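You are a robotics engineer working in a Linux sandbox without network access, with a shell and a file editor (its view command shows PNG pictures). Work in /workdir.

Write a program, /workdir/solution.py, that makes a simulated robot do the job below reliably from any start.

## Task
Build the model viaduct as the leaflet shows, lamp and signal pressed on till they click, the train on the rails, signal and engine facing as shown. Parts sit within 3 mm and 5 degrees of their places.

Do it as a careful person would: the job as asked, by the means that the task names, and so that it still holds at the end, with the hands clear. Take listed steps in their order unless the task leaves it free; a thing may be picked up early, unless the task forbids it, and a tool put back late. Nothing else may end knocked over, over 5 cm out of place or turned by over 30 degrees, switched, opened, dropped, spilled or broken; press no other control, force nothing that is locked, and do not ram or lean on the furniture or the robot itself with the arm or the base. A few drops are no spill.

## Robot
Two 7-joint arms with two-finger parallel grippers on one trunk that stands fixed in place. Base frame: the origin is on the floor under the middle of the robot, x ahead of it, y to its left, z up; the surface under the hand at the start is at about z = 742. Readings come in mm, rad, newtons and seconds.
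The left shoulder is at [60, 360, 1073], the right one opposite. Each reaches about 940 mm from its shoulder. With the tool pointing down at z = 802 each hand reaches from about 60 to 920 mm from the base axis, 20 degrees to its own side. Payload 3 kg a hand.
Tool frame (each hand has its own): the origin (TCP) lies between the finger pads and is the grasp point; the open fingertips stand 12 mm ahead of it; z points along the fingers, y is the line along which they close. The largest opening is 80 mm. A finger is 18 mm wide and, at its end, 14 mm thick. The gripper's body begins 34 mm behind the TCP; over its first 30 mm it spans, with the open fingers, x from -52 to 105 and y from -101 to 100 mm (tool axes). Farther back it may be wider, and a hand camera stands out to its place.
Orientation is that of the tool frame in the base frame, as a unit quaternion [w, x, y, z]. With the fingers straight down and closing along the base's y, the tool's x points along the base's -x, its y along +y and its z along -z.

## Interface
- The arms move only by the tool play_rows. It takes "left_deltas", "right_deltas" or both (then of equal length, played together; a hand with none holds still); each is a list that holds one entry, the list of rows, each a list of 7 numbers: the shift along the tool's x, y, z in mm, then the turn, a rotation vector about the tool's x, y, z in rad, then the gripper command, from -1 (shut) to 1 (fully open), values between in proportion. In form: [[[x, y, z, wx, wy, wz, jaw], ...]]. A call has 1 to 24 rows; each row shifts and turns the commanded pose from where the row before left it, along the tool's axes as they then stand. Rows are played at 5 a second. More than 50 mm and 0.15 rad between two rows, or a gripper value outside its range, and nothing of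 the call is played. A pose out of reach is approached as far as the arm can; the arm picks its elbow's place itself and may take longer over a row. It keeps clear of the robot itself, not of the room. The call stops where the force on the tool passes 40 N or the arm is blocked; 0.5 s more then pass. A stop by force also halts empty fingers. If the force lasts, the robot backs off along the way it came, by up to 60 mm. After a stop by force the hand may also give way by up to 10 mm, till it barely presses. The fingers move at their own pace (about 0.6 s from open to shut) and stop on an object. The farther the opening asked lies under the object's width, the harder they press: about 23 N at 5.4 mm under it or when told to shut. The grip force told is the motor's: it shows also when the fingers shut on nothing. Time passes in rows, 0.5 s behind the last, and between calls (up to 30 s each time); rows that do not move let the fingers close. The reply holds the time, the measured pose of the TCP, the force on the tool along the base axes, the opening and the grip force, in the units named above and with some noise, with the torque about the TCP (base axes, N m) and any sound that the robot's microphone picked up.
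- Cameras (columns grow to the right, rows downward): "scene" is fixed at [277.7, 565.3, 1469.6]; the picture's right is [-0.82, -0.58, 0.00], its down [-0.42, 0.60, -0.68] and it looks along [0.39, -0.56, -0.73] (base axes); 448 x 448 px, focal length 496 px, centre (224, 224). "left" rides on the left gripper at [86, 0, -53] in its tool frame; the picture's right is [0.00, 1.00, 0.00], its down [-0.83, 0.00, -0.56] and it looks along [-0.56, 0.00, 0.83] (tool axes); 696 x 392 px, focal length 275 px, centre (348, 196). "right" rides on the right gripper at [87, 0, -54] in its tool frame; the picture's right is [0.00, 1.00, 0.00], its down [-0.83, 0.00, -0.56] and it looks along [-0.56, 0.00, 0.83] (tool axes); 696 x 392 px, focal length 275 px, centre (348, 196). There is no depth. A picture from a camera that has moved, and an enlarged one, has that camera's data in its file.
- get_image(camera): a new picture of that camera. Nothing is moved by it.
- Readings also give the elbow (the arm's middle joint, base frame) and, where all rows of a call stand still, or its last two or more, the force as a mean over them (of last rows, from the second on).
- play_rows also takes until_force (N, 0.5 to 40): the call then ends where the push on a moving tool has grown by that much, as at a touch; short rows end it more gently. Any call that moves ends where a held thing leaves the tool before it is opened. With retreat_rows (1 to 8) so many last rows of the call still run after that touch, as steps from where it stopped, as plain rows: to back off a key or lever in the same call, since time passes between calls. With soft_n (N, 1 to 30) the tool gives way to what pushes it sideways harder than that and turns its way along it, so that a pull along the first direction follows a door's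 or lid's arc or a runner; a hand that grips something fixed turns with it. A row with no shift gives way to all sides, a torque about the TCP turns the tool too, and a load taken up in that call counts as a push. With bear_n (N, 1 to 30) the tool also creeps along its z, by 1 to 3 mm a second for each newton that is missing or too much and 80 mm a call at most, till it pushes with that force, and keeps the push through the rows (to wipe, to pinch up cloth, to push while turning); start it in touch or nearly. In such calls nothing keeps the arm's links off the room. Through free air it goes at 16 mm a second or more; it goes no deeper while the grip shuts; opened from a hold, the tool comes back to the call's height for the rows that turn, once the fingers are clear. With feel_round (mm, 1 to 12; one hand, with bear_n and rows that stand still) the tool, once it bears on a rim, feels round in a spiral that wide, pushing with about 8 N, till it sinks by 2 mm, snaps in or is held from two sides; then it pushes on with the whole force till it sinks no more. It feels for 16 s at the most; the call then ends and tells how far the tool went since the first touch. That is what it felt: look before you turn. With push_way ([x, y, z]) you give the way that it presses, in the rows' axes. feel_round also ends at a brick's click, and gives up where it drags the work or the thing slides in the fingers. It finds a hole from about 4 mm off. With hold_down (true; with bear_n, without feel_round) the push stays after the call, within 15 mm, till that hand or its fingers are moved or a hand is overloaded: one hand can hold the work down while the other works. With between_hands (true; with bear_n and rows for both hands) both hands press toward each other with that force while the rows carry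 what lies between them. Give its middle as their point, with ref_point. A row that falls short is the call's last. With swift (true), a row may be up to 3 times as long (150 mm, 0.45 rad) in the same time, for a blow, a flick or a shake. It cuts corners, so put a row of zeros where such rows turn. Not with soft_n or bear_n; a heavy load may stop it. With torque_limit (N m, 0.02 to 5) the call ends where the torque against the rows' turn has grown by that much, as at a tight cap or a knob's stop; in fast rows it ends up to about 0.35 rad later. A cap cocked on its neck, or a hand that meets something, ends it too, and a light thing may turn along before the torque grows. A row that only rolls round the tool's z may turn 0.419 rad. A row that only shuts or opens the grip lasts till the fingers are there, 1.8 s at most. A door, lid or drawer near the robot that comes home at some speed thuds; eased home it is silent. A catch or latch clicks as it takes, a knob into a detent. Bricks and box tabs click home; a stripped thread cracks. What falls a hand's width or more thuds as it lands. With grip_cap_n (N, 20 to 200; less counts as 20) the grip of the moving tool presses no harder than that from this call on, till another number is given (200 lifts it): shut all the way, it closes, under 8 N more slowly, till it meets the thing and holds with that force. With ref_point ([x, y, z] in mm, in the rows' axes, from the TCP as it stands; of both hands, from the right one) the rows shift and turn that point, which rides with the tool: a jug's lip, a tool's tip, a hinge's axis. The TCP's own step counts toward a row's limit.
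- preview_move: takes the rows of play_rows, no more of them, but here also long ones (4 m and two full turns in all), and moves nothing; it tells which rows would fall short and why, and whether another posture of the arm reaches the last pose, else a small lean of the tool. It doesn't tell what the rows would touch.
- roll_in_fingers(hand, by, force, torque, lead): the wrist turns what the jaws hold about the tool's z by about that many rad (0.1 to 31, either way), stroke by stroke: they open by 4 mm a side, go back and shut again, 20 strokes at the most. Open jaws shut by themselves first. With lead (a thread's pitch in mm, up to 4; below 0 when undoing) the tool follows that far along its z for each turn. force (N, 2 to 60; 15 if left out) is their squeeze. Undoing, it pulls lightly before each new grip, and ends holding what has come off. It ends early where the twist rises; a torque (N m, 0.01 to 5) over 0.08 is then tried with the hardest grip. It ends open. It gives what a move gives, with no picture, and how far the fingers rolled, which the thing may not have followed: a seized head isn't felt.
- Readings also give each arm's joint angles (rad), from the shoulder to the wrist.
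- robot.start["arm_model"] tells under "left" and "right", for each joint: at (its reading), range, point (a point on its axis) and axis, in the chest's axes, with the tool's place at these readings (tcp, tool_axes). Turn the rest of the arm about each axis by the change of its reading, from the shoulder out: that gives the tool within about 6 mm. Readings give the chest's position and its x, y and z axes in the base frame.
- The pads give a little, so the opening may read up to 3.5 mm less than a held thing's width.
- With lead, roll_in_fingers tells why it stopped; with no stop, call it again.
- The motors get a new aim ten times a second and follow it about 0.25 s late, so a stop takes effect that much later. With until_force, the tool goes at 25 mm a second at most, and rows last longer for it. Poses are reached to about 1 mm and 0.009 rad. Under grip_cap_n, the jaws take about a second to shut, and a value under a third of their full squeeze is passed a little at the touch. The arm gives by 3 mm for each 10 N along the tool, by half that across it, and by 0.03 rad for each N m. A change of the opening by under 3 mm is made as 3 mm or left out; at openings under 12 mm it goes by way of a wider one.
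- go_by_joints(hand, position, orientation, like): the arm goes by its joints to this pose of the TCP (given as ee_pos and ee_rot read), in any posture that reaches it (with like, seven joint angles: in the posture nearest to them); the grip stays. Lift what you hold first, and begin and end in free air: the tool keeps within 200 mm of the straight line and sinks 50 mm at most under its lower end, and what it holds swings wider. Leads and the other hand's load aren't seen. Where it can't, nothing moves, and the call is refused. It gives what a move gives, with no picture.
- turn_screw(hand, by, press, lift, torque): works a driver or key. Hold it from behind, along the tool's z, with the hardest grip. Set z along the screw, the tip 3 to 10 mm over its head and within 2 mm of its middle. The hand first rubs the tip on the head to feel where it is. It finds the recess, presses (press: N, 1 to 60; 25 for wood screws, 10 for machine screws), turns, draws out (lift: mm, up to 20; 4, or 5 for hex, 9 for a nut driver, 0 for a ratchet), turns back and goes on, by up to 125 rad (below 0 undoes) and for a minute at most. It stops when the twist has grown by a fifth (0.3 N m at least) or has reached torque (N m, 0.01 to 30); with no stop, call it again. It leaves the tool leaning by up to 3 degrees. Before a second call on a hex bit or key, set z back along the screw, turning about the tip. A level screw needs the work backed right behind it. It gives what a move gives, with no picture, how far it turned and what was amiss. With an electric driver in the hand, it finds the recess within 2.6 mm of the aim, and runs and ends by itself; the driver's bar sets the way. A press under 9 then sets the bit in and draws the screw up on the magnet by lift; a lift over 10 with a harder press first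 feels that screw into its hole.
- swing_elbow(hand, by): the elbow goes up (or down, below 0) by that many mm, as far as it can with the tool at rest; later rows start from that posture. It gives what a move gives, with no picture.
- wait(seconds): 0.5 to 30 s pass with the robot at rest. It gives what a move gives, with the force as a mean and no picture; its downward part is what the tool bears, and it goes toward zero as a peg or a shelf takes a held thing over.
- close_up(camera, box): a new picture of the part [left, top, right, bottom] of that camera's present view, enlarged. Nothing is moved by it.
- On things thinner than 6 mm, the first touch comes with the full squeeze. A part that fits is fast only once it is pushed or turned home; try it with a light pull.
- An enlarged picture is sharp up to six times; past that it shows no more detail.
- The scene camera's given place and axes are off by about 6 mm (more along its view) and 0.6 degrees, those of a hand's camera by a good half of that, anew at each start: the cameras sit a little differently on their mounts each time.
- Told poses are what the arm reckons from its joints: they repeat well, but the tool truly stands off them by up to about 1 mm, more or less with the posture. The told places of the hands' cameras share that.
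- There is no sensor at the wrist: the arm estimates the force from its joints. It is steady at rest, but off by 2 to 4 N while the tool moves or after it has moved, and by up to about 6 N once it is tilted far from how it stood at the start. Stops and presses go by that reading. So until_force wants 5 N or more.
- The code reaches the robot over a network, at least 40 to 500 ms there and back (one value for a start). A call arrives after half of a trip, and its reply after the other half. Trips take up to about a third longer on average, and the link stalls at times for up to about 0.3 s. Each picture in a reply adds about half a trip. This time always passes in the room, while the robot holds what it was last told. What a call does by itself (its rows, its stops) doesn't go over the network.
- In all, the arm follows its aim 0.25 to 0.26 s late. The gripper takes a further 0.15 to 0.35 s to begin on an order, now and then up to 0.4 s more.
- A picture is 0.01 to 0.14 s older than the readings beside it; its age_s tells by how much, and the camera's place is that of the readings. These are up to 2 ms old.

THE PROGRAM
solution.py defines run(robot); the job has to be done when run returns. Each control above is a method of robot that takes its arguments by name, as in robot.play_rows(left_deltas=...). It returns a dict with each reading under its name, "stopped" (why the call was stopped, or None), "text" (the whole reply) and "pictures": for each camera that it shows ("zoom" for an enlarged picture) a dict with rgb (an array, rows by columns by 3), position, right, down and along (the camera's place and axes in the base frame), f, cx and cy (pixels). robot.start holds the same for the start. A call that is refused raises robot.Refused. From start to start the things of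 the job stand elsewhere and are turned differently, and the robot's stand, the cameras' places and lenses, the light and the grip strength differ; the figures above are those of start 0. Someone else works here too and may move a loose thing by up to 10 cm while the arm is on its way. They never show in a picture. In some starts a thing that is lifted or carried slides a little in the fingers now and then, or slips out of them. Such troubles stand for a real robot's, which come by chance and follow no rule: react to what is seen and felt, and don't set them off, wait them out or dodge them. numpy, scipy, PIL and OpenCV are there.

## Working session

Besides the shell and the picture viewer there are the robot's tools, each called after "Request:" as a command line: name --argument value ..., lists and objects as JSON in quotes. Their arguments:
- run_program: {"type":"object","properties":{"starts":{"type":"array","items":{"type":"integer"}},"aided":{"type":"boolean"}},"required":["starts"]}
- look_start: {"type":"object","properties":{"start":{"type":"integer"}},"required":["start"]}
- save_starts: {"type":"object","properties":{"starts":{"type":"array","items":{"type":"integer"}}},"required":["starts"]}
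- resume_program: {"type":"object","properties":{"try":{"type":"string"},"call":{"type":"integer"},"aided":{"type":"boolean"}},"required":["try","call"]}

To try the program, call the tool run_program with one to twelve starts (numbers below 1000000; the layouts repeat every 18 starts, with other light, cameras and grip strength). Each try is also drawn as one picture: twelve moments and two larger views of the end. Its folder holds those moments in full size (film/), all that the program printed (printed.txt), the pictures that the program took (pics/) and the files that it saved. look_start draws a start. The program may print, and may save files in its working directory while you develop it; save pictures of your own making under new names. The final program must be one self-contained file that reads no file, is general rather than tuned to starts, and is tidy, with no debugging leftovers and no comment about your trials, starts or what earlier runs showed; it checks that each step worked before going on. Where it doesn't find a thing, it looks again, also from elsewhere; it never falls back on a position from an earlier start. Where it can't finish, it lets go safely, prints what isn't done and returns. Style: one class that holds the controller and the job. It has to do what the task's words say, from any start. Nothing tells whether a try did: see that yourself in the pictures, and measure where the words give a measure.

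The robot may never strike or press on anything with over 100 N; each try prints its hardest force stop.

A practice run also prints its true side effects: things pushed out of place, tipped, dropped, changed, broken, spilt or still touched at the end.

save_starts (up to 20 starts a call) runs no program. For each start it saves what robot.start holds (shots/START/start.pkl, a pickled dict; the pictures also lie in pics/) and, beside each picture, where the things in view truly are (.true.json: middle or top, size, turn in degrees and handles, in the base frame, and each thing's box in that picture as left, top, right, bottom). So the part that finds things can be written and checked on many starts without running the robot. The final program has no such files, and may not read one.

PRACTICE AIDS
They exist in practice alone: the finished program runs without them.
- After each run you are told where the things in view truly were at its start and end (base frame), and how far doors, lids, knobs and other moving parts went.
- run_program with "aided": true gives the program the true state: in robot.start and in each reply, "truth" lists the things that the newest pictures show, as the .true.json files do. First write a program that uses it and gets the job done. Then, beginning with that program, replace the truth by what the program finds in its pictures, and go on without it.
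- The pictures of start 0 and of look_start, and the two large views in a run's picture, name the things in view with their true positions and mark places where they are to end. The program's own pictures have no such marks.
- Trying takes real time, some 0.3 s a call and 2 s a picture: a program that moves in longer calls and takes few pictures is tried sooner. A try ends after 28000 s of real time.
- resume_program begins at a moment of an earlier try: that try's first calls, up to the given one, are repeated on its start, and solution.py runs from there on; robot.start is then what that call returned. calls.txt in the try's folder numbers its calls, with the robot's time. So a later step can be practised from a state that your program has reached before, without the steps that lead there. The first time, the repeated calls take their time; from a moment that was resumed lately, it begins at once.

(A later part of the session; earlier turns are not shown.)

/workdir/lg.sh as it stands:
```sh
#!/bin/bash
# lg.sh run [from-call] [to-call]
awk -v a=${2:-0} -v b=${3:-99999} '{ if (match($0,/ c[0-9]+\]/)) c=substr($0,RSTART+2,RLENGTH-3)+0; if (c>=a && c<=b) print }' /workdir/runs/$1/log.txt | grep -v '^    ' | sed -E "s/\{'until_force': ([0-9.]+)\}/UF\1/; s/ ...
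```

```bash
cd /workdir; cat src/10_solids.py src/20_kit.py
```

```text
# ---------------------------------------------------------------- shapes made of convex solids

def solid(points, paint, top=None):
    """Convex hull of the points; 'top' is the paint of the faces that look up."""
    points = np.array(points, float)
    planes = []
    for plane in ConvexHull(points).equations:
        if not any(np.allclose(plane, other, atol=1e-4) for other in planes):
            planes.append(plane)
    planes = np.array(planes)
    on_plane = np.abs(points @ planes[:, :3].T + planes[:, 3]) < 1e-3
    edges = []
    for f, g in combinations(range(len(planes)), 2):
        shared = np.flatnonzero(on_plane[:, f] & on_plane[:, g])
        if len(shared) == 2:
            edges.append((*shared, f, g))
    paints = [top if top and plane[2] > 0.6 else paint for plane in planes]
    return SimpleNamespace(points=points, planes=planes, edges=edges, on_plane=on_plane, paints=paints)


def box(xs, ys, zs, paint, top=None):
    return solid(list(product(xs, ys, zs)), paint, top)


def block(length, width, zs, paint, top=None, at=(0, 0), chamfer=(0, 0)):
    """Upright box about a centre, with its lower and upper edges chamfered."""
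    levels = [(zs[0] + chamfer[0], 0), (zs[1] - chamfer[1], 0)]
    levels += [(z, cut) for z, cut in zip(zs, chamfer) if cut]
    return solid([(at[0] + a * (length / 2 - cut), at[1] + b * (width / 2 - cut), z)
                  for z, cut in levels for a in (-1, 1) for b in (-1, 1)], paint, top)


def lathe(profile, paint, at=(0, 0), sides=8, along_x=False):
    """Body turned from (radius, height) pairs about an upright axis, or about one along x at (y, z)."""
    angles = (np.arange(sides) + 0.5) * 2 * np.pi / sides
    points = np.array([(at[0] + r * np.cos(a), at[1] + r * np.sin(a), h) for r, h in profile for a in angles])
    return solid(points[:, [2, 0, 1]] if along_x else points, paint)


def plate(xs, ys, zs, pockets, paint, top=None):
    """Slab with rectangular holes (x, y, length, width) through it, as a list of boxes."""
    cuts = sorted({*xs, *(x + s * length / 2 for x, _, length, _ in pockets for s in (-1, 1))})
    boxes = []
    for x0, x1 in zip(cuts, cuts[1:]):
        stops = sorted([*ys] + [y + s * width / 2 for x, y, length, width in pockets for s in (-1, 1)
                                if abs((x0 + x1) / 2 - x) < length / 2])
        boxes += [box((x0, x1), span, zs, paint, top) for span in zip(stops[::2], stops[1::2])
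                  if span[1] - span[0] > 0.01]
    return boxes


def stack_planes(solids):
    planes = np.zeros((len(solids), max(len(s.planes) for s in solids), 4))
    planes[..., 3] = -1e6
    for row, s in zip(planes, solids):
        row[:len(s.planes)] = s.planes
    return planes


def clearance(planes, points):
    """Distance of each point from each solid: below zero inside, somewhat too small near corners."""
    flat = planes.reshape(-1, 4)
    return (points @ flat[:, :3].T + flat[:, 3]).reshape(len(points), *planes.shape[:2]).max(2)


def hidden(planes, points, eye, skin=0.25):
    """Which points have a solid between them and the eye."""
    flat = planes.reshape(-1, 4)
    size = (len(points), *planes.shape[:2])
    ray = unit(eye - points)
    height = ((points + skin * ray) @ flat[:, :3].T + flat[:, 3] + 0.02).reshape(size)
    slope = (ray @ flat[:, :3].T).reshape(size)
    crossing = -height / np.where(np.abs(slope) < 1e-9, 1e-9, slope)
    enter = np.where(slope <= -1e-9, crossing, 0).max(2).clip(0)
    leave = np.where(slope > -1e-9, crossing, np.inf).min(2)
    return (enter < np.minimum(leave, np.linalg.norm(eye - points, axis=1)[:, None])).any(1)


def edge_samples(solids, planes, spacing):
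    """Short pieces of the edges that show: middle, half length as a vector, both face normals, crispness."""
    def occupant(points):
        inside = clearance(planes, points) < 0
        return np.where(inside.any(1), inside.argmax(1), -1)

    rows, source = [], []
    for number, s in enumerate(solids):
        for i, j, f, g in s.edges:
            a, b = s.points[i], s.points[j]
            count = max(1, round(np.linalg.norm(b - a) / spacing))
            share = (np.arange(count) + 0.5) / count
            middles = a + np.outer(share, b - a)
            normals = s.planes[[f, g], :3]
            buried, seamless, repainted = np.ones(count, bool), np.zeros(count, bool), np.zeros(count, bool)
            for face, normal, other in ((f, *normals), (g, *normals[::-1])):
                onward = 0.2 * unit(other - normal * (other @ normal))
                covered = occupant(middles - onward + 0.05 * normal) >= 0
                buried &= covered
                beyond = occupant(middles + onward - 0.05 * normal)
                flush = (beyond >= 0) & (occupant(middles + onward + 0.05 * normal) < 0) & ~covered
                for k in np.flatnonzero(flush):
                    neighbour = solids[beyond[k]]
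                    same = neighbour.paints[np.argmax(neighbour.planes[:, :3] @ normal)] == s.paints[face]
                    seamless[k] |= same or beyond[k] < number
                    repainted[k] |= not same
            crisp = 1.0 if s.paints[f] != s.paints[g] else 0.5 * (normals[0] @ normals[1] < 0.5)
            for k in np.flatnonzero(~buried & ~seamless):
                rows.append([*middles[k], *(b - a) * 0.42 / count, *normals.ravel(), max(crisp, repainted[k])])
                source.append((number, i, j, share[k]))
    rows = np.array(rows)
    return SimpleNamespace(points=rows[:, :3], half=rows[:, 3:6], normals=rows[:, 6:12].reshape(-1, 2, 3),
                           crisp=rows[:, 12], source=source)


def face_samples(solids, planes, spacing):
    """Evenly strewn points of the outer surface, with normal and paint."""
    random = np.random.default_rng(0)
    points, normals, paints = [], [], []
    for s in solids:
        for f, plane in enumerate(s.planes):
            corners = s.points[s.on_plane[:, f]]
            u = unit(corners[1] - corners[0])
            axes = np.array([u, np.cross(plane[:3], u)])
            flat = (corners - corners[0]) @ axes.T
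            grid = np.array(list(product(*(np.arange(low + spacing * random.random(), high, spacing)
                                           for low, high in zip(flat.min(0), flat.max(0)))))).reshape(-1, 2)
            spots = corners[0] + grid @ axes
            spots = spots[(spots @ s.planes[:, :3].T + s.planes[:, 3]).max(1) < 1e-3]
            spots = spots[clearance(planes, spots + 0.1 * plane[:3]).min(1) > 0]
            points += list(spots)
            normals += [plane[:3]] * len(spots)
            paints += [s.paints[f]] * len(spots)
    return SimpleNamespace(points=np.array(points), normals=np.array(normals), paints=np.array(paints))


def body(solids):
    """Just enough of a shape to block a view or bump into things."""
    corners = np.vstack([s.points for s in solids])
    low, high = corners.min(0), corners.max(0)
    return SimpleNamespace(solids=solids, planes=stack_planes(solids), corners=corners, low=low, high=high,
                           centre=(low + high) / 2, radius=np.linalg.norm(high - low) / 2)


def shape(solids, spacing):
    """A body with samples of its edges and faces, so that it can be fitted to pictures."""
    form = body(solids)
    form.edges = edge_samples(solids, form.planes, spacing)
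    form.faces = face_samples(solids, form.planes, spacing * 0.8)
    form.skin = np.vstack([form.corners, form.edges.points, form.faces.points[::2]])
    form.members = [(form, pose())]
    return form


def assembly(members):
    """Several (shape, pose) pairs as one shape, good for fitting its edges."""
    def gathered(field, moved):
        return np.concatenate([moved(frame, getattr(form.edges, field)) for form, frame in members])

    def turned(frame, vectors):
        return vectors @ frame[:3, :3].T

    edges = SimpleNamespace(points=gathered('points', apply), half=gathered('half', turned),
                            normals=gathered('normals', turned), crisp=gathered('crisp', lambda _, crisp: crisp))
    low, high = edges.points.min(0), edges.points.max(0)
    return SimpleNamespace(edges=edges, members=members, centre=(low + high) / 2, radius=np.linalg.norm(high - low) / 2)


def gap_between(form, frame, cloud, limit):
    """The least distance, up to the limit, from a shape to a cloud of points."""
    local = (cloud - frame[:3, 3]) @ frame[:3, :3]
    for axis in (2, 0, 1):
        local = local[(local[:, axis] > form.low[axis] - limit) & (local[:, axis] < form.high[axis] + limit)]
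    return min(limit, clearance(form.planes, local).min()) if len(local) else limit


def height_over_table(form, frames):
    """The height of a shape's lowest corner, for one pose or an array of them."""
    return (frames[..., 2, :3] @ form.corners.T).min(-1) + frames[..., 2, 3] - TABLE_Z


def farthest_apart(form, a, b):
    """How far any corner of a shape lies apart in two poses."""
    return np.linalg.norm(apply(a, form.corners) - apply(b, form.corners), axis=1).max()


def sits_at(kind, frame, goal):
    """Whether a part sits at a pose, or at one that looks the same. A long part's ends, which are in a pocket, are hard to see."""
    if kind.name == 'lamp':
        goal = upright_like(goal, frame)
    miss = apply(inverse(goal) @ frame, kind.centre) - kind.centre
    near = np.linalg.norm(miss * (0.4 if kind.radius > 70 else 1, 1, 1)) < 2.7
    return near and min(angle_between(frame, goal @ twin) for twin in kind.symmetry) < 4.5


def nearest_twin(kind, goal, frame):
    """Of the poses in which a part looks as it does at the goal, the one nearest to a given pose."""
    return min((goal @ twin for twin in kind.symmetry), key=partial(angle_between, frame))
# ---------------------------------------------------------------- the kit
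# Each part's origin is the middle of its underside; x runs along the viaduct and z up.

def base_solids():
    solids = [block(270, 120, (0, 7), 'black'), box((-18, 18), (-60, 60), (7, 8.2), 'water')]
    for side in (-1, 1):
        xs = sorted((18 * side, 135 * side))
        pockets = [(35 * side, 0, 24.8, 40.8), (107 * side, 0, 28.8, 40.8)] + [(-70, -44, 30.8, 20.8)] * (side < 0)
        solids.append(box(xs, (-60, 60), (7, 10), 'earth', 'cream'))
        solids += plate(xs, (-60, 60), (10, 16), pockets, 'earth', 'grass')
    return solids


def pier_solids():
    return [block(24, 40, (0, 4.8), 'stone', chamfer=(1.2, 0)), block(19.8, 35.8, (4.8, 50), 'brick'),
            block(28, 44, (50, 54), 'stone', 'cream'), *plate((-14, 14), (-22, 22), (54, 59), [(0, 0, 20.8, 36.8)], 'stone')]


def abutment_solids():
    return [block(28, 40, (0, 4.6), 'stone', chamfer=(1.2, 0)), block(23.8, 35.8, (4.6, 50), 'brick'),
            box((-16, 14), (-22, 22), (50, 54), 'stone', 'pit'),
            *plate((-16, 14), (-22, 22), (54, 59), [(-6.9, 0, 11, 36.8)], 'stone'),
            block(13, 35.9, (59, 90), 'brick', at=(5.45, 0)), block(13, 35.9, (90, 94), 'stone', at=(5.45, 0), chamfer=(0, 1.2))]


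def hut_solids():
    roof = [(x, y, z) for x in (-15.4, 15.4) for y, z in ((-10.8, 22.2), (10.8, 22.2), (0, 31.1))]
    return [block(30, 20, (0, 6), 'earth', chamfer=(1, 0)), block(29.6, 19.9, (6, 22.2), 'wall'),
            block(5.4, 20.1, (6, 19), 'door'), solid(roof, 'wall', 'slate')]


def arch_solids():
    solids = [*plate((-34.55, 34.55), (-18, 18), (34.1, 40), [(0, 0, 17.6, 17.6)], 'red')]
    vault = [(25 * np.cos(a), 5 + 25 * np.sin(a)) for a in np.radians(np.linspace(0, 180, 9))]
    for (x0, z0), (x1, z1) in zip(vault, vault[1:]):
        solids.append(solid([(x, y, z) for y in (-17.9, 17.9) for x, low in ((x0, z0), (x1, z1)) for z in (low, 34.1)], 'brick'))
    for side in (-1, 1):
        solids.append(block(9.5, 36, (0, 4.9), 'stone', at=(29.75 * side, 0), chamfer=(1.2, 0)))
        solids.append(block(9.5, 35.8, (4.9, 34.1), 'brick', at=(29.75 * side, 0)))
    return solids


def deck_solids():
    pockets = [(0, 0, 200.8, 25), (0, 21.5, 170.8, 8.6), (0, -21.5, 170.8, 8.6)]
    return [*(block(16, 16, (0, 5), 'stone', at=(x, 0), chamfer=(1.2, 0)) for x in (-70, 0, 70)),
            block(242, 58.2, (5, 11), 'stone', 'cream'), *plate((-121, 121), (-29.1, 29.1), (11, 15), pockets, 'stone'),
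            *(lathe([(2.5, 15), (2.5, 20.3), (1.4, 22)], 'brass', (x, 21.5), 12) for x in (-103, 103))]


def track_solids():
    return [block(200, 24.2, (0, 9), 'ballast', chamfer=(1.2, 0)),
            *(block(200, 2.1, (9, 11.5), 'black', 'steel', at=(0, y)) for y in (-8.1, 8.1))]


def parapet_solids():
    return [block(170, 7.9, (0, 16.4), 'brick', chamfer=(1, 0)), block(170, 8.2, (16.4, 18.4), 'stone')]


def post_foot(paint):
    return [solid(lathe([(7.5, 0), (7.5, 8)], paint).points @ turn(Z, 22.5), paint), lathe([(7.5, 8), (7.5, 13), (2.9, 16)], paint)]


def lamp_solids():
    return [*post_foot('dark green'), lathe([(2.45, 16), (2, 38)], 'dark green'),
            lathe([(2.6, 38), (4.7, 45)], 'glass'), lathe([(5.2, 45), (0.8, 49)], 'dark green')]


def signal_solids():
    return [*post_foot('white'), lathe([(2.45, 16), (2, 51.5)], 'white'), lathe([(2.6, 51.5), (0.3, 55.5)], 'black'),
            *(box(xs, (-3.2, -2), (43.6, 48.2), paint) for xs, paint in (((-15, -12), 'scarlet'), ((-12, -9.6), 'white'), ((-9.6, 2.6), 'scarlet')))]


def wheels(xs):
    return [solid([(x + 6 * np.cos(a), y + side, 6 + 6 * np.sin(a)) for a in np.radians(range(0, 360, 30)) for side in (-1.2, 1.2)], 'black')
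            for x in xs for y in (-7.5, 7.5)]


def wagon_solids():
    return [block(43.8, 23.9, (9.2, 12.6), 'black'), block(44.2, 23.9, (12.6, 26.4), 'yellow', 'load'), *wheels((-11, 11)),
            *(block(1, 22.2, (6.3, 12.5), 'scarlet', at=(x, 0)) for x in (-21.8, 21.8))]


def engine_solids():
    roof = [(x, side * y, z) for x in (-25.9, -8.9) for side in (-1, 1) for y, z in ((12.4, 36.3), (6.5, 38.7))]
    return [block(52.6, 24, (10.8, 13.6), 'black'), block(30, 12.6, (4, 10.8), 'black'), *wheels((-13, 13)),
            box((-24.7, -9.9), (-12.3, 12.3), (13.6, 36.3), 'green'), solid(roof, 'black'),
            box((-9.9, 14), (-12, 12), (13.6, 23.9), 'green'), lathe([(7.6, -9.9), (7.6, 18)], 'green', (0, 23.2), 12, True),
            lathe([(7.6, 18), (7.6, 24.7)], 'black', (0, 23.2), 12, True),
            lathe([(3.8, 29), (3.8, 33.2), (1.9, 35.2)], 'brass', (4, 0)), lathe([(2.2, 29), (2.9, 39)], 'black', (21.2, 0)),
            *(block(0.7, 22.1, (7.8, 13.5), 'scarlet', at=(x, 0)) for x in (-26.65, 26.65))]


def resting_poses(form, symmetry):
    """The ways a shape can lie on a flat top, each as a pose with the shape's centre over the origin."""
    hulls = [ConvexHull(s.points) for s in form.solids]
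    mass_centre = np.average([h.points.mean(0) for h in hulls], axis=0, weights=[h.volume for h in hulls])
    facets = ConvexHull(form.corners).equations
    heights = -(facets[:, :3] @ mass_centre + facets[:, 3])
    downs = []
    for down in (-Z, X, -X, Y, -Y, Z):
        for _ in range(20):
            down = facets[np.argmax(facets[:, :3] @ down / heights), :3]
        sole = form.corners[form.corners @ down > (form.corners @ down).max() - 0.3]
        steady = np.ptp(sole, axis=0).max() > 0.25 * np.ptp(form.corners @ down)
        if steady and all(down @ twin[:3, :3] @ other < 0.95 for other in downs for twin in symmetry):
            downs.append(down)
    return [lowered(form, down) for down in downs]


def leaning_poses(form, symmetry):
    """Poses in which a shape stands on one of its edges, as it does when it leans on something."""
    downs = []
    for axis, angle in product((X, Y, Z), np.arange(0, 360, 22.5)):
        down = turn(axis, angle) @ np.roll(axis, 1)
        low = np.ptp(form.corners @ down) < 105
        if low and angle % 90 and all(down @ twin[:3, :3] @ other < 0.98 for other in downs for twin in symmetry):
            downs.append(down)
    return [lowered(form, down) for down in downs]


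def lowered(form, down):
    """The pose in which one of a shape's directions points down, with its centre over the origin and its lowest point at zero."""
    rotation = Rotation.align_vectors([-Z], [down])[0].as_matrix()
    middle = rotation @ form.centre
    return pose((-middle[0], -middle[1], -(form.corners @ rotation[2]).min()), rotation)


def make_kind(name, solids, fold=1, spacing=4.0):
    """A kind of part: its shape, the turns about z that leave it looking the same, and its ways to lie."""
    kind = shape(solids, spacing)
    kind.name = name
    kind.symmetry = [pose(rotation=turn(Z, 360 * i / fold)) for i in range(fold)]
    kind.rests = resting_poses(kind, kind.symmetry)
    kind.leanings = leaning_poses(kind, kind.symmetry)
    kind.pinches = cache(partial(pinches_of, kind))
    return kind


def make_kit():
    kinds = [make_kind('base', base_solids(), spacing=5),
             make_kind('abutment', abutment_solids()), make_kind('pier', pier_solids(), 2),
             make_kind('hut', hut_solids(), 2, 3), make_kind('arch', arch_solids(), 2),
             make_kind('deck', deck_solids()), make_kind('track', track_solids(), 2),
             make_kind('parapet', parapet_solids(), 2), make_kind('lamp', lamp_solids(), 8, 2.5),
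             make_kind('signal', signal_solids(), spacing=2.5), make_kind('wagon', wagon_solids(), 2, 3),
             make_kind('engine', engine_solids(), spacing=3)]
    return {kind.name: kind for kind in kinds}


# The leaflet's steps in their order: the part, its place on the base, and its turn about z there.
STEPS = [('abutment', (-107, 0, 10), 180), ('abutment', (107, 0, 10), 0), ('pier', (-35, 0, 10), 0), ('pier', (35, 0, 10), 0),
         ('hut', (-70, -44, 10), 0), ('arch', (-70, 0, 64), 0), ('arch', (70, 0, 64), 0), ('arch', (0, 0, 64), 0),
         ('deck', (0, 0, 99), 0), ('track', (0, 0, 110), 0), ('parapet', (0, 21.5, 109), 0), ('parapet', (0, -21.5, 109), 0),
         ('lamp', (-103, 21.5, 114), 0), ('signal', (103, 21.5, 114), 0), ('wagon', (-36, 0, 119.6), 0), ('engine', (36, 0, 119.6), 0)]
POSTS = ('lamp', 'signal')
TRAIN = ('wagon', 'engine')


# ---------------------------------------------------------------- the hand, in the tool frame

def finger_solids(gap, grown=0.0):
    """Pad, slanting shank and root of both fingers."""
    sections = [(9, [(12, 0, 14.5), (-8, 0, 15.5)]), (10, [(-6, 8, 14.5), (-23, 17, 26.5)]),
                (10.5, [(-23, 10.5, 26.5), (-36, 10.5, 26.5)])]
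    return [solid([(a * (half + grown), side * (gap / 2 + y), z + grown * (z > 0)) for a in (-1, 1)
                   for z, inner, outer in levels for y in (inner - grown, outer + grown)], 'black')
            for side in (-1, 1) for half, levels in sections]


def hand_body_solids():
    """Palm, the box on its back, the camera on its stalk, and the wrist."""
    camera = [(75, -66), (92, -48), (113, -62), (97, -84), (30, -98), (30, -85)]
    return [solid([(a * x, b * y, z) for x, y, z in ((20, 101, -34), (32, 104, -102)) for a in (-1, 1) for b in (-1, 1)], 'white'),
            box((-52, -20), (-17, 17), (-84, -44), 'black'),
            solid([(x, y, z) for x, z in camera for y in (-16, 16)], 'black'),
            lathe([(52, -270), (50, -100)], 'white'), box((0, 80), (-80, 80), (-160, -110), 'white')]


@cache
def fingers(gap, grown=0.0):
    return body(finger_solids(gap, grown))


@cache
def hand_skin(gap):
    return np.vstack([shape(hand_body_solids(), 12).skin, shape(finger_solids(gap), 6).skin])


HAND_BODY = body(hand_body_solids())
LENS = np.array([86.0, 0.0, -53.0])
```

```bash
cd /workdir; W=170 ./lg.sh 032_start51 | grep -v ' play ' | tail -90
```

```text
[c101] site v30 asm 0.91 <693.1,-64.5,742.4 yaw-90.0 tilt0.2> d [ 0. -0. 0.] [ 0. -0. -0.]
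[c101] miss [0.7 0.4 1. ]
[c104] landed 1.39
[c107] built v31 abutment 0.80 <694.5,-171.9,751.8 yaw-89.7 tilt0.5> d [ 0.8 -0.2 -0.3] [-0.3 -0.6 0.2]
[c107] state 265
[c107] PLAN pier right cost 0.10 w 44 lean 1 0 from <636.8,151.0,742.9 yaw160.3 tilt1.0> to slot
[c110] loose v32 pier 0.90 <636.6,149.9,742.9 yaw160.0 tilt0.6> d [-0.4 -0.5 -0. ] [-1.2 -0.4 -0.2]
[c116] load v33 pier 0.73 <638.1,-29.6,781.3 yaw-90.3 tilt0.6> d [-0.3 0.2 -0.2] [-0.4 -0. -0.2]
[c116] site v33 asm 0.93 <693.5,-64.2,742.4 yaw-89.9 tilt0.2> d [ 0. -0. 0.1] [-0. 0. 0.]
[c119] load v34 pier 0.74 <695.0,-29.6,763.4 yaw-90.3 tilt0.5> d [-0. -0. 0.1] [ 0.1 -0.1 0.1]
[c119] site v34 asm 0.93 <693.6,-64.2,742.2 yaw-89.9 tilt0.1> d [-0. -0. -0.] [ 0. -0. -0.]
[c119] miss [1.5 0.5 0.3]
[c122] landed 0.56
[c125] built v35 pier 0.98 <693.7,-28.5,752.6 yaw-89.7 tilt0.8> d [-0. 0.3 0.4] [ 0.8 -0.3 0.3]
[c125] state 265
[c125] PLAN pier left cost 0.10 w 44 lean 1 0 from <605.0,250.8,742.2 yaw33.9 tilt0.6> to slot
[c129] loose v36 pier 0.87 <603.3,250.0,742.6 yaw33.8 tilt0.3> d [-1.3 -0.6 0.4] [-0.5 0.7 -0.2]
[c136] load v37 pier 0.49 <639.5,-100.2,778.7 yaw90.2 tilt0.4> d [ 0.6 -1.5 -2.7] [0.4 0.2 0.2]
[c136] site v37 asm 0.80 <693.4,-64.6,742.4 yaw-90.0 tilt0.0> d [-0.1 0. -0. ] [ 0. -0.1 0. ]
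[c139] load v38 pier 0.50 <693.3,-99.0,763.9 yaw90.0 tilt0.8> d [0. 0.1 0.4] [-0.8 -0.1 -0.2]
[c139] site v38 asm 0.79 <693.5,-64.6,742.4 yaw-90.0 tilt0.0> d [ 0. -0. -0.1] [ 0. -0. 0.]
[c139] miss [0.3 1.5 0.8]
[c141] landed 0.25
[c144] built v39 pier 0.92 <694.1,-100.2,753.0 yaw90.0 tilt0.9> d [ 0.4 -0.1 0.6] [-0.9 -0.2 -0. ]
[c144] state 265
[c144] PLAN hut left cost 13.44 w 20.50 lean 15 15 from <795.8,-3.1,742.4 yaw-3.0 tilt0.4> to <429.0,0.0,740.0 yaw0.0 tilt0.0>
[c147] loose v40 hut 0.90 <794.9,-2.7,742.7 yaw-2.8 tilt1.2> d [-0.5 0.3 0.4] [0.4 1.4 0.2]
[c153] load v41 hut 0.66 <428.4,0.0,763.6 yaw0.1 tilt0.9> d [-1.1 -0.8 -0.3] [-0.1 1. -0.1]
[c157] state 265
[c157] PLAN hut left cost 2.70 w 30 lean 15 15 from <429.3,-0.3,740.0 yaw0.2 tilt0.2> to slot
[c160] loose v42 hut 0.71 <430.8,-0.0,740.5 yaw0.9 tilt0.7> d [1.5 0.5 0.5] [-0.6 0.2 0.8]
[c160] better 0.71 <430.8,-0.0,740.5 yaw0.9 tilt0.7>
[c166] load v43 hut 0.87 <649.4,5.2,781.7 yaw-90.2 tilt0.3> d [-0.5 -0.8 0.2] [-0. 0.2 0. ]
[c166] site v43 asm 0.72 <691.9,-64.2,742.3 yaw-90.2 tilt0.1> d [-0.1 0. 0.1] [-0. 0. -0.]
[c167] MISHAP the hut slipped out of the fingers
[c169] state 265
[c178] closely hut [647.8 6.3 858.2] 4 [0.0, 0.57] <668.0,0.7,771.3 yaw80.3 tilt85.2>
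[c178] state 265
[c178] PLAN deck right cost 9.26 w 58.20 lean 0 0 from <540.7,-41.5,742.2 yaw-109.5 tilt0.3> to <404.0,-30.0,740.0 yaw-90.0 tilt0.0>
[c183] loose v48 deck 0.76 <540.8,-41.5,742.8 yaw-109.5 tilt0.2> d [0. 0.1 0.6] [-0. -0.1 0. ]
[c189] load v49 deck 0.90 <404.9,-28.7,764.2 yaw-90.0 tilt0.4> d [-0.4 0.3 -0.5] [-0.1 -0.2 0.1]
[c193] state 265
[c193] PLAN deck left cost 9.26 w 58.20 lean 0 0 from <404.2,-30.3,740.0 yaw-89.9 tilt0.3> to <479.0,-90.0,740.0 yaw0.0 tilt0.0>
[c197] loose v50 deck 0.52 <401.1,-30.5,740.3 yaw-90.4 tilt0.3> d [-3.1 -0.2 0.3] [-0. -0.1 -0.4]
[c197] better 0.52 <401.1,-30.5,740.3 yaw-90.4 tilt0.3>
[c203] load v51 deck 0.86 <480.5,-89.6,764.7 yaw0.0 tilt0.3> d [0.8 0.8 0.2] [-0.1 0.1 0.1]
[c207] state 265
[c207] PLAN deck left cost 9.26 w 58.20 lean 0 0 from <478.8,-89.8,740.0 yaw0.2 tilt0.4> to <404.0,-30.0,740.0 yaw-90.0 tilt0.0>
[c209] loose v52 deck 0.51 <481.4,-90.3,741.8 yaw0.2 tilt0.9> d [ 2.4 -0.5 1.8] [-0.2 -1.3 -0. ]
[c209] better 0.62 <479.0,-90.2,742.1 yaw0.2 tilt1.3>
[c209] PLAN deck left cost 9.26 w 58.20 lean 1 0 from <479.0,-90.2,742.1 yaw0.2 tilt1.3> to <404.0,-30.0,740.0 yaw-90.0 tilt0.0>
[c211] loose v53 deck 0.65 <479.0,-90.6,741.8 yaw0.2 tilt1.2> d [ 0. -0.3 -0.4] [-0.1 0.1 -0. ]
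[c211] better 0.65 <479.0,-90.6,741.8 yaw0.2 tilt1.2>
[c217] load v54 deck 0.86 <404.5,-29.7,764.8 yaw-90.0 tilt0.5> d [ 0.7 0.1 -0. ] [ 0.5 -0.2 -0.2]
[c221] state 265
[c221] PLAN arch left cost 10.25 w 69 lean 0 0 from <709.1,120.1,742.3 yaw176.0 tilt0.4> to <429.0,-330.0,740.0 yaw90.0 tilt0.0>
[c224] loose v55 arch 0.91 <708.8,119.7,742.5 yaw176.1 tilt0.5> d [-0.2 -0.1 0.3] [-0.9 0. 0.1]
[c231] load v56 arch 0.72 <428.4,-331.0,747.9 yaw89.8 tilt0.9> d [ -0.7 -0.9 -16.7] [-0.1 -1. -0.1]
[c235] state 290
[c235] PLAN arch left cost 9.44 w 36 lean 0 0 from <566.6,137.1,742.3 yaw82.1 tilt0.3> to <454.0,180.0,740.0 yaw0.0 tilt0.0>
[c238] loose v57 arch 0.93 <566.0,136.9,742.0 yaw81.9 tilt0.1> d [-0.6 -0.3 -0.2] [ 0.4 -0.1 -0.2]
[c244] load v58 arch 0.72 <453.7,180.3,765.9 yaw0.1 tilt0.4> d [-1.1 -0.8 0.3] [-0.3 -0.4 0. ]
[c248] state 290
[c248] MISHAP there is no way to take the hut to its place
[c249] state 290
[c253] straighten left None
[c262] closely hut [683.3 -1.9 772.6] 4 [0.0, 0.63] <667.7,0.6,769.3 yaw-100.2 tilt89.1>
[c262] state 290
[c262] MISHAP there is no way to take the hut to its place
[c263] state 290
[c271] closely hut [683. -2.2 769.5] 4 [0.0, 0.57] <667.6,0.2,769.7 yaw-99.7 tilt89.5>
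[c271] state 290
[c271] MISHAP there is no way to take the hut to its place
[c272] state 290
[c281] closely hut [682.9 -2.4 769.8] 4 [0.0, 0.59] <667.8,0.1,769.5 yaw-99.9 tilt88.2>
[c281] state 290
[c281] MISHAP there is no way to take the hut to its place
[c282] state 290
[c291] closely hut [683.1 -2.6 770. ] 4 [0.0, 0.77] <668.0,0.6,768.9 yaw-99.7 tilt89.3>
[c291] state 290
[c291] MISHAP there is no way to take the hut to its place
[c292] state 290
[c301] closely hut [683.3 -2. 769.1] 4 [0.0, 0.66] <668.2,0.5,768.7 yaw-100.3 tilt88.8>
[c301] state 290
[c301] MISHAP there is no way to take the hut to its place
[c302] state 290
[c311] closely hut [683.5 -2.3 769.1] 4 [0.0, 0.64] <668.3,0.5,768.1 yaw-99.7 tilt86.2>
[c311] state 290
[c311] MISHAP there is no way to take the hut to its place
[c314] rss 290 cpu 328.83
```

View /workdir/runs/032_start51/film.png

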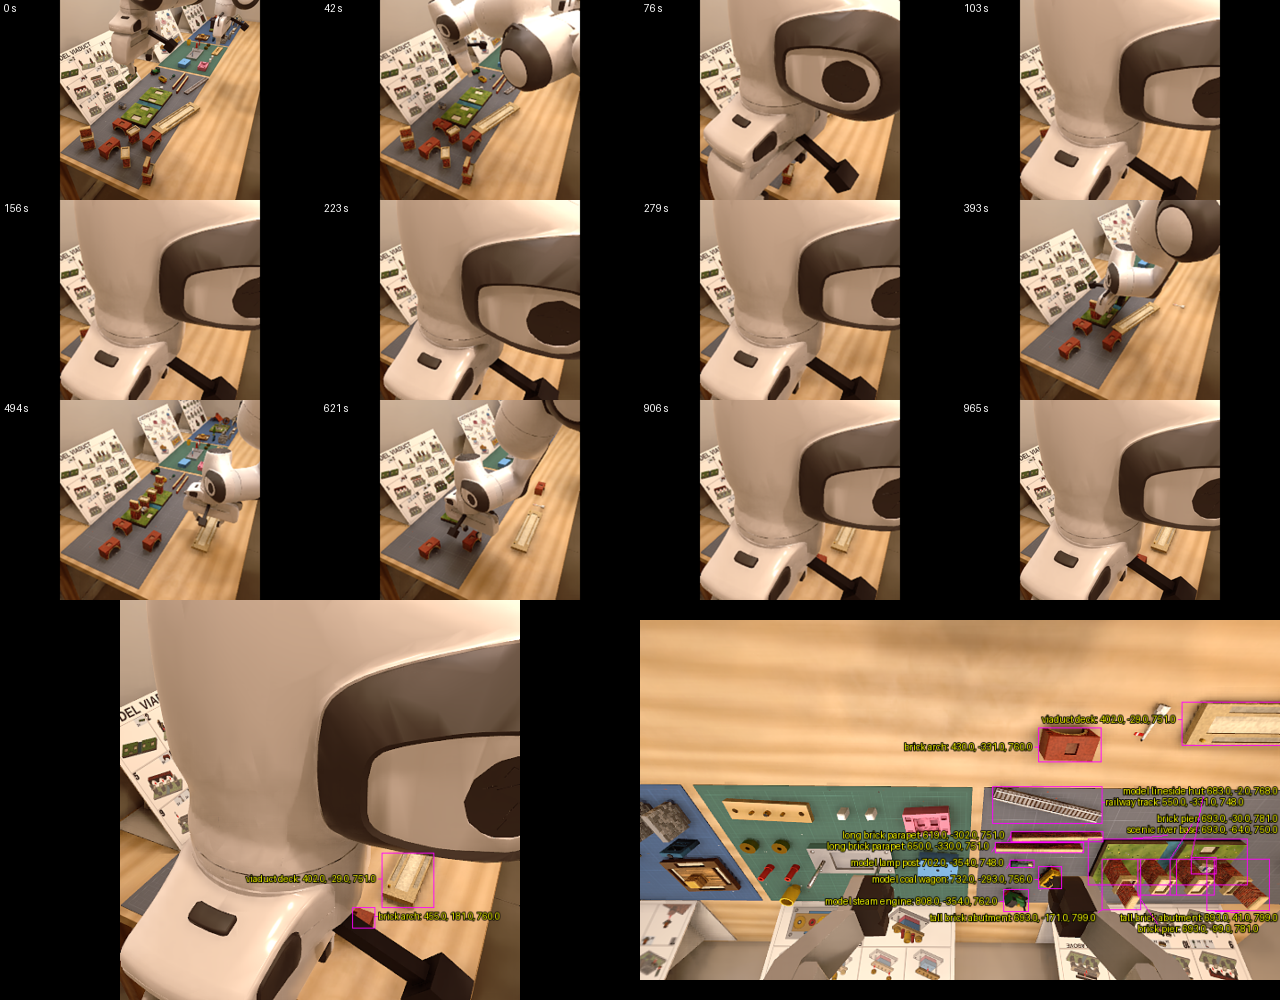

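```bash
cd /workdir; W=190 ./lg.sh 032_start54 | grep -v ' play ' | grep -E 'MISHAP|PLAN|closely|review|better|found' | cut -c1-170 | tail -110
```

```text
[c243] closely signal [835.7 160. 766.9] 3 [0.0, 0.1] <814.3,163.3,754.4 yaw128.2 tilt103.6>
[c243] MISHAP the signal is nowhere to be seen
[c251] review abutment 0.68 <744.2,170.5,743.1 yaw107.0 tilt0.0>
[c251] review abutment 0.58 <797.8,300.1,742.8 yaw100.4 tilt0.3>
[c251] review pier 0.51 <609.9,278.9,742.8 yaw122.6 tilt0.9>
[c251] review pier 0.60 <754.2,52.9,743.0 yaw95.2 tilt0.5>
[c251] review hut 0.63 <585.7,183.3,742.6 yaw3.7 tilt0.1>
[c251] review arch 0.66 <663.8,198.8,742.5 yaw60.0 tilt0.7>
[c251] review wagon 0.54 <742.2,-65.1,742.7 yaw70.8 tilt1.8>
[c257] closely signal [813.5 126.4 766.8] 3 [0.0, 0.15] <862.2,99.2,751.0 yaw-65.8 tilt96.5>
[c257] PLAN deck right cost 9.55 w 58.20 lean 0 0 from <529.1,-15.5,742.7 yaw-95.2 tilt0.1> to <379.0,-150.0,740.0 yaw-90.0 tilt0.0>
[c263] better 0.63 <529.2,-15.1,743.5 yaw-95.2 tilt0.3>
[c273] PLAN wagon right cost 11.61 w 23.90 lean 15 15 from <742.2,-65.1,742.7 yaw70.8 tilt1.8> to <579.0,-330.0,742.0 yaw0.0 tilt0.0>
[c288] PLAN abutment left cost 0.10 w 13 lean 0 0 from <744.2,170.5,743.1 yaw107.0 tilt0.0> to slot
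[c306] PLAN abutment left cost 0.10 w 13 lean 0 0 from <797.8,300.1,742.8 yaw100.4 tilt0.3> to slot
[c325] PLAN pier left cost 0.11 w 44 lean 1 0 from <609.9,278.9,742.8 yaw122.6 tilt0.9> to slot
[c344] PLAN pier left cost 9.58 w 28 lean 1 0 from <754.2,52.9,743.0 yaw95.2 tilt0.5> to <404.0,60.0,740.0 yaw0.0 tilt0.0>
[c358] PLAN pier left cost 0.10 w 44 lean 0 0 from <404.4,60.1,740.0 yaw-0.1 tilt0.2> to slot
[c375] PLAN hut left cost 3.30 w 30 lean 15 15 from <585.7,183.3,742.6 yaw3.7 tilt0.1> to slot
[c395] PLAN arch right cost 0.10 w 36 lean 2 0 from <462.8,199.5,741.5 yaw164.8 tilt1.6> to slot
[c417] PLAN arch left cost 0.10 w 36 lean 1 0 from <663.8,198.8,742.5 yaw60.0 tilt0.7> to slot
[c437] PLAN arch left cost 0.46 w 36 lean 4 0 from <465.2,289.2,742.1 yaw89.2 tilt4.4> to slot
[c455] PLAN deck left cost 0.14 w 58.20 lean 0 0 from <379.0,-150.1,740.0 yaw-90.5 tilt0.3> to slot
[c458] better 0.58 <379.9,-151.4,740.3 yaw-90.4 tilt0.3>
[c472] PLAN track right cost 4.29 w 24.20 lean 1 0 from <487.0,-276.4,742.2 yaw71.6 tilt1.0> to slot
[c490] PLAN parapet right cost 6.35 w 8.20 lean 15 15 from <750.0,-282.1,742.8 yaw176.7 tilt1.2> to slot
[c493] better 0.58 <751.3,-282.8,743.4 yaw176.7 tilt1.3>
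[c507] PLAN parapet right cost 7.04 w 8.20 lean 15 15 from <509.2,4.8,739.0 yaw84.7 tilt2.9> to slot
[c509] better 0.01 <505.1,7.2,739.1 yaw81.7 tilt2.8>
[c509] MISHAP the parapet is not where it was
[c529] closely parapet [616.9 -37.1 872.1] 4 [0.0, 0.24] <653.2,-13.1,880.7 yaw-90.3 tilt157.9>
[c540] closely signal [633.7 53.4 868.7] 4 [0.0, 0.13] <640.4,78.2,871.4 yaw75.0 tilt97.6>
[c552] closely signal [632.9 -37.4 872.4] 4 [0.0, 0.15] <640.9,-95.0,896.7 yaw72.8 tilt157.8>
[c582] review lamp 0.68 <732.8,-241.2,749.7 yaw-10.1 tilt93.3>
[c582] review wagon 0.17 <574.0,-328.3,742.1 yaw2.3 tilt0.0>
[c582] review engine 0.56 <751.4,-130.6,742.1 yaw-152.6 tilt0.4>
[c592] closely parapet [ 575.7 -256.6 745.8] 4 [0.0, 0.58] <579.8,-256.1,754.5 yaw-73.4 tilt176.5>
[c601] closely signal [858.3 154.4 854.7] 3 [0.0, 0.1] <808.2,172.3,748.1 yaw123.0 tilt91.4>
[c607] closely signal [804. -83.2 750.9] 1 [0.0, 0.28] <830.6,-103.9,749.5 yaw-90.5 tilt96.3>
[c617] closely wagon [467.3 376.4 876.7] 4 [0.0, 0.18] <512.7,402.1,738.0 yaw89.8 tilt1.2>
[c628] closely wagon [ 573.1 -328.3 755.2] 4 [0.0, 0.34] <578.6,-325.6,748.5 yaw-177.9 tilt19.6>
[c628] PLAN parapet right cost 10.73 w 7.90 lean 11 170 from <579.8,-256.1,754.5 yaw-73.4 tilt176.5> to <404.0,0.0,740.0 yaw-90.0 tilt0.0>
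[c630] PLAN parapet right cost 10.55 w 8.20 lean 14 165 from <582.6,-261.1,755.8 yaw-73.2 tilt176.2> to <404.0,0.0,740.0 yaw-90.0 tilt0.0>
[c632] better 0.64 <582.9,-262.4,755.6 yaw-73.3 tilt176.9>
[c635] MISHAP the fingers met something on their way to the parapet
[c645] review parapet 0.47 <579.5,-255.7,753.4 yaw-73.4 tilt177.1>
[c645] review lamp 0.59 <732.9,-241.6,750.2 yaw-10.2 tilt93.5>
[c645] review signal 0.10 <830.7,-99.8,749.5 yaw-82.9 tilt96.3>
[c645] review wagon 0.45 <578.7,-325.9,748.5 yaw-179.1 tilt19.3>
[c645] review engine 0.58 <752.0,-130.0,742.0 yaw-152.5 tilt0.2>
[c653] closely signal [ 746. -338.7 763.6] 4 [0.0, 0.67] <778.9,-349.5,754.9 yaw-93.0 tilt96.9>
[c653] PLAN parapet right cost 10.70 w 7.90 lean 10 170 from <579.5,-255.7,753.4 yaw-73.4 tilt177.1> to <404.0,0.0,740.0 yaw-90.0 tilt0.0>
[c656] PLAN parapet right cost 10.74 w 7.90 lean 10 170 from <586.6,-274.2,749.5 yaw-73.4 tilt176.9> to <404.0,0.0,740.0 yaw-90.0 tilt0.0>
[c658] better 0.65 <580.0,-254.9,750.6 yaw-73.4 tilt179.3>
[c658] PLAN parapet right cost 10.72 w 7.90 lean 10 170 from <580.0,-254.9,750.6 yaw-73.4 tilt179.3> to <404.0,-180.0,740.0 yaw120.0 tilt0.0>
[c664] MISHAP the fingers met something on their way to the parapet
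[c672] review hut 0.59 <597.7,54.2,752.5 yaw-83.9 tilt0.5>
[c672] review parapet 0.41 <579.8,-255.5,751.6 yaw-73.5 tilt177.9>
[c672] review lamp 0.55 <732.8,-241.3,750.2 yaw-10.3 tilt93.4>
[c672] review signal 0.32 <777.3,-348.3,754.8 yaw-93.1 tilt97.4>
[c672] review wagon 0.36 <580.5,-325.5,748.9 yaw-178.3 tilt19.4>
[c672] review engine 0.62 <751.6,-130.2,742.7 yaw-152.2 tilt0.3>
[c672] PLAN hut right cost 11.57 w 30.80 lean 30 30 from <597.7,54.2,752.5 yaw-83.9 tilt0.5> to slot
[c675] better 0.72 <598.9,54.2,754.3 yaw-89.4 tilt0.8>
[c689] PLAN parapet right cost 10.73 w 7.90 lean 10 170 from <579.8,-255.5,751.6 yaw-73.5 tilt177.9> to <404.0,0.0,740.0 yaw-90.0 tilt0.0>
[c693] better 0.55 <579.9,-253.6,752.4 yaw-73.4 tilt179.5>
[c696] MISHAP the fingers met something on their way to the parapet
[c704] review parapet 0.47 <579.6,-255.8,753.3 yaw-73.5 tilt179.5>
[c704] review lamp 0.63 <732.8,-241.6,750.5 yaw-9.3 tilt93.6>
[c704] review signal 0.52 <778.0,-349.2,754.5 yaw-93.2 tilt97.5>
[c704] review wagon 0.42 <581.5,-326.4,749.0 yaw-178.1 tilt19.1>
[c704] review engine 0.60 <751.6,-130.0,742.5 yaw-152.2 tilt0.6>
[c704] PLAN parapet right cost 10.71 w 7.90 lean 10 170 from <579.6,-255.8,753.3 yaw-73.5 tilt179.5> to <404.0,0.0,740.0 yaw-90.0 tilt0.0>
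[c707] better 0.63 <581.4,-259.8,754.0 yaw-73.3 tilt179.4>
[c710] MISHAP the fingers met something on their way to the parapet
[c718] review parapet 0.41 <579.8,-254.7,754.2 yaw-73.5 tilt179.3>
[c718] review lamp 0.58 <732.8,-241.6,750.6 yaw-8.8 tilt93.8>
[c718] review signal 0.37 <778.0,-348.9,754.5 yaw-93.2 tilt97.7>
[c718] review wagon 0.35 <582.0,-326.8,748.7 yaw-178.1 tilt19.0>
[c718] review engine 0.54 <752.1,-130.8,742.6 yaw-152.8 tilt0.2>
[c718] PLAN parapet right cost 10.69 w 7.90 lean 10 170 from <579.8,-254.7,754.2 yaw-73.5 tilt179.3> to <404.0,0.0,740.0 yaw-90.0 tilt0.0>
[c721] better 0.63 <581.6,-259.1,754.3 yaw-73.2 tilt178.8>
[c721] PLAN parapet right cost 10.56 w 8.20 lean 9 170 from <581.6,-259.1,754.3 yaw-73.2 tilt178.8> to <404.0,0.0,740.0 yaw-90.0 tilt0.0>
[c723] better 0.55 <580.0,-254.3,754.4 yaw-73.2 tilt178.8>
[c723] PLAN parapet right cost 10.54 w 8.20 lean 11 170 from <580.0,-254.3,754.4 yaw-73.2 tilt178.8> to <404.0,0.0,740.0 yaw-90.0 tilt0.0>
[c725] better 0.69 <579.0,-249.7,759.0 yaw-73.3 tilt179.5>
[c725] PLAN parapet right cost 10.70 w 7.90 lean 10 170 from <579.0,-249.7,759.0 yaw-73.3 tilt179.5> to <404.0,0.0,740.0 yaw-90.0 tilt0.0>
[c727] MISHAP the parapet does not keep still
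[c735] review parapet 0.32 <583.8,-268.4,757.9 yaw-73.5 tilt178.4>
[c735] review lamp 0.66 <732.7,-241.7,750.7 yaw-9.0 tilt93.8>
[c735] review signal 0.49 <777.9,-348.5,754.6 yaw-93.2 tilt98.0>
[c735] review wagon 0.38 <581.9,-327.1,748.5 yaw-177.7 tilt19.2>
[c735] review engine 0.57 <751.7,-131.1,742.9 yaw-152.9 tilt0.3>
[c746] closely parapet [ 575.2 -257.2 746.2] 4 [0.0, 0.54] <583.8,-254.9,745.9 yaw-73.4 tilt70.7>
[c746] PLAN wagon right cost 9.53 w 23.90 lean 4 15 from <581.9,-327.1,748.5 yaw-177.7 tilt19.2> to <504.0,240.0,742.0 yaw0.0 tilt0.0>
[c750] better 0.62 <585.3,-327.0,748.1 yaw-177.3 tilt18.9>
[c761] PLAN lamp right cost 28.97 w 15 lean 4 4 from <732.7,-241.7,750.7 yaw-9.0 tilt93.8> to <413.7,-19.1,748.0 yaw-129.0 tilt93.8>
[c776] PLAN lamp left cost 19.35 w 4.60 lean 31 63 from <414.1,-17.9,748.0 yaw-131.0 tilt93.7> to <429.0,0.0,740.0 yaw60.0 tilt0.0>
[c791] PLAN lamp left cost 11.82 w 4.60 lean 15 15 from <429.0,0.2,740.0 yaw60.4 tilt0.3> to <429.0,0.0,740.0 yaw60.0 tilt0.0>
[c804] MISHAP there is no way to take the parapet to its place
[c814] review lamp 0.38 <431.2,1.6,740.0 yaw61.2 tilt0.2>
[c814] review signal 0.55 <777.9,-348.6,754.8 yaw-93.0 tilt98.2>
[c814] review engine 0.54 <751.9,-131.3,743.2 yaw-152.9 tilt0.6>
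[c825] closely parapet [ 575.8 -257.5 746.7] 4 [0.0, 0.62] <584.4,-254.6,746.9 yaw106.5 tilt82.4>
[c825] PLAN parapet right cost 8.69 w 18.40 lean 8 90 from <584.4,-254.6,746.9 yaw106.5 tilt82.4> to <479.0,120.0,742.0 yaw0.0 tilt0.0>
[c828] better 0.58 <577.2,-273.4,761.3 yaw-73.4 tilt178.2>
[c828] PLAN parapet right cost 10.71 w 7.90 lean 10 170 from <577.2,-273.4,761.3 yaw-73.4 tilt178.2> to <479.0,120.0,742.0 yaw30.0 tilt0.0>
[c832] PLAN parapet right cost 10.70 w 7.90 lean 10 170 from <569.8,-248.9,760.5 yaw-73.4 tilt178.2> to <479.0,120.0,742.0 yaw30.0 tilt0.0>
[c835] PLAN parapet right cost 10.71 w 7.90 lean 2 180 from <577.7,-271.7,758.8 yaw-73.5 tilt178.5> to <479.0,120.0,742.0 yaw0.0 tilt0.0>
[c837] MISHAP the parapet does not keep still
```

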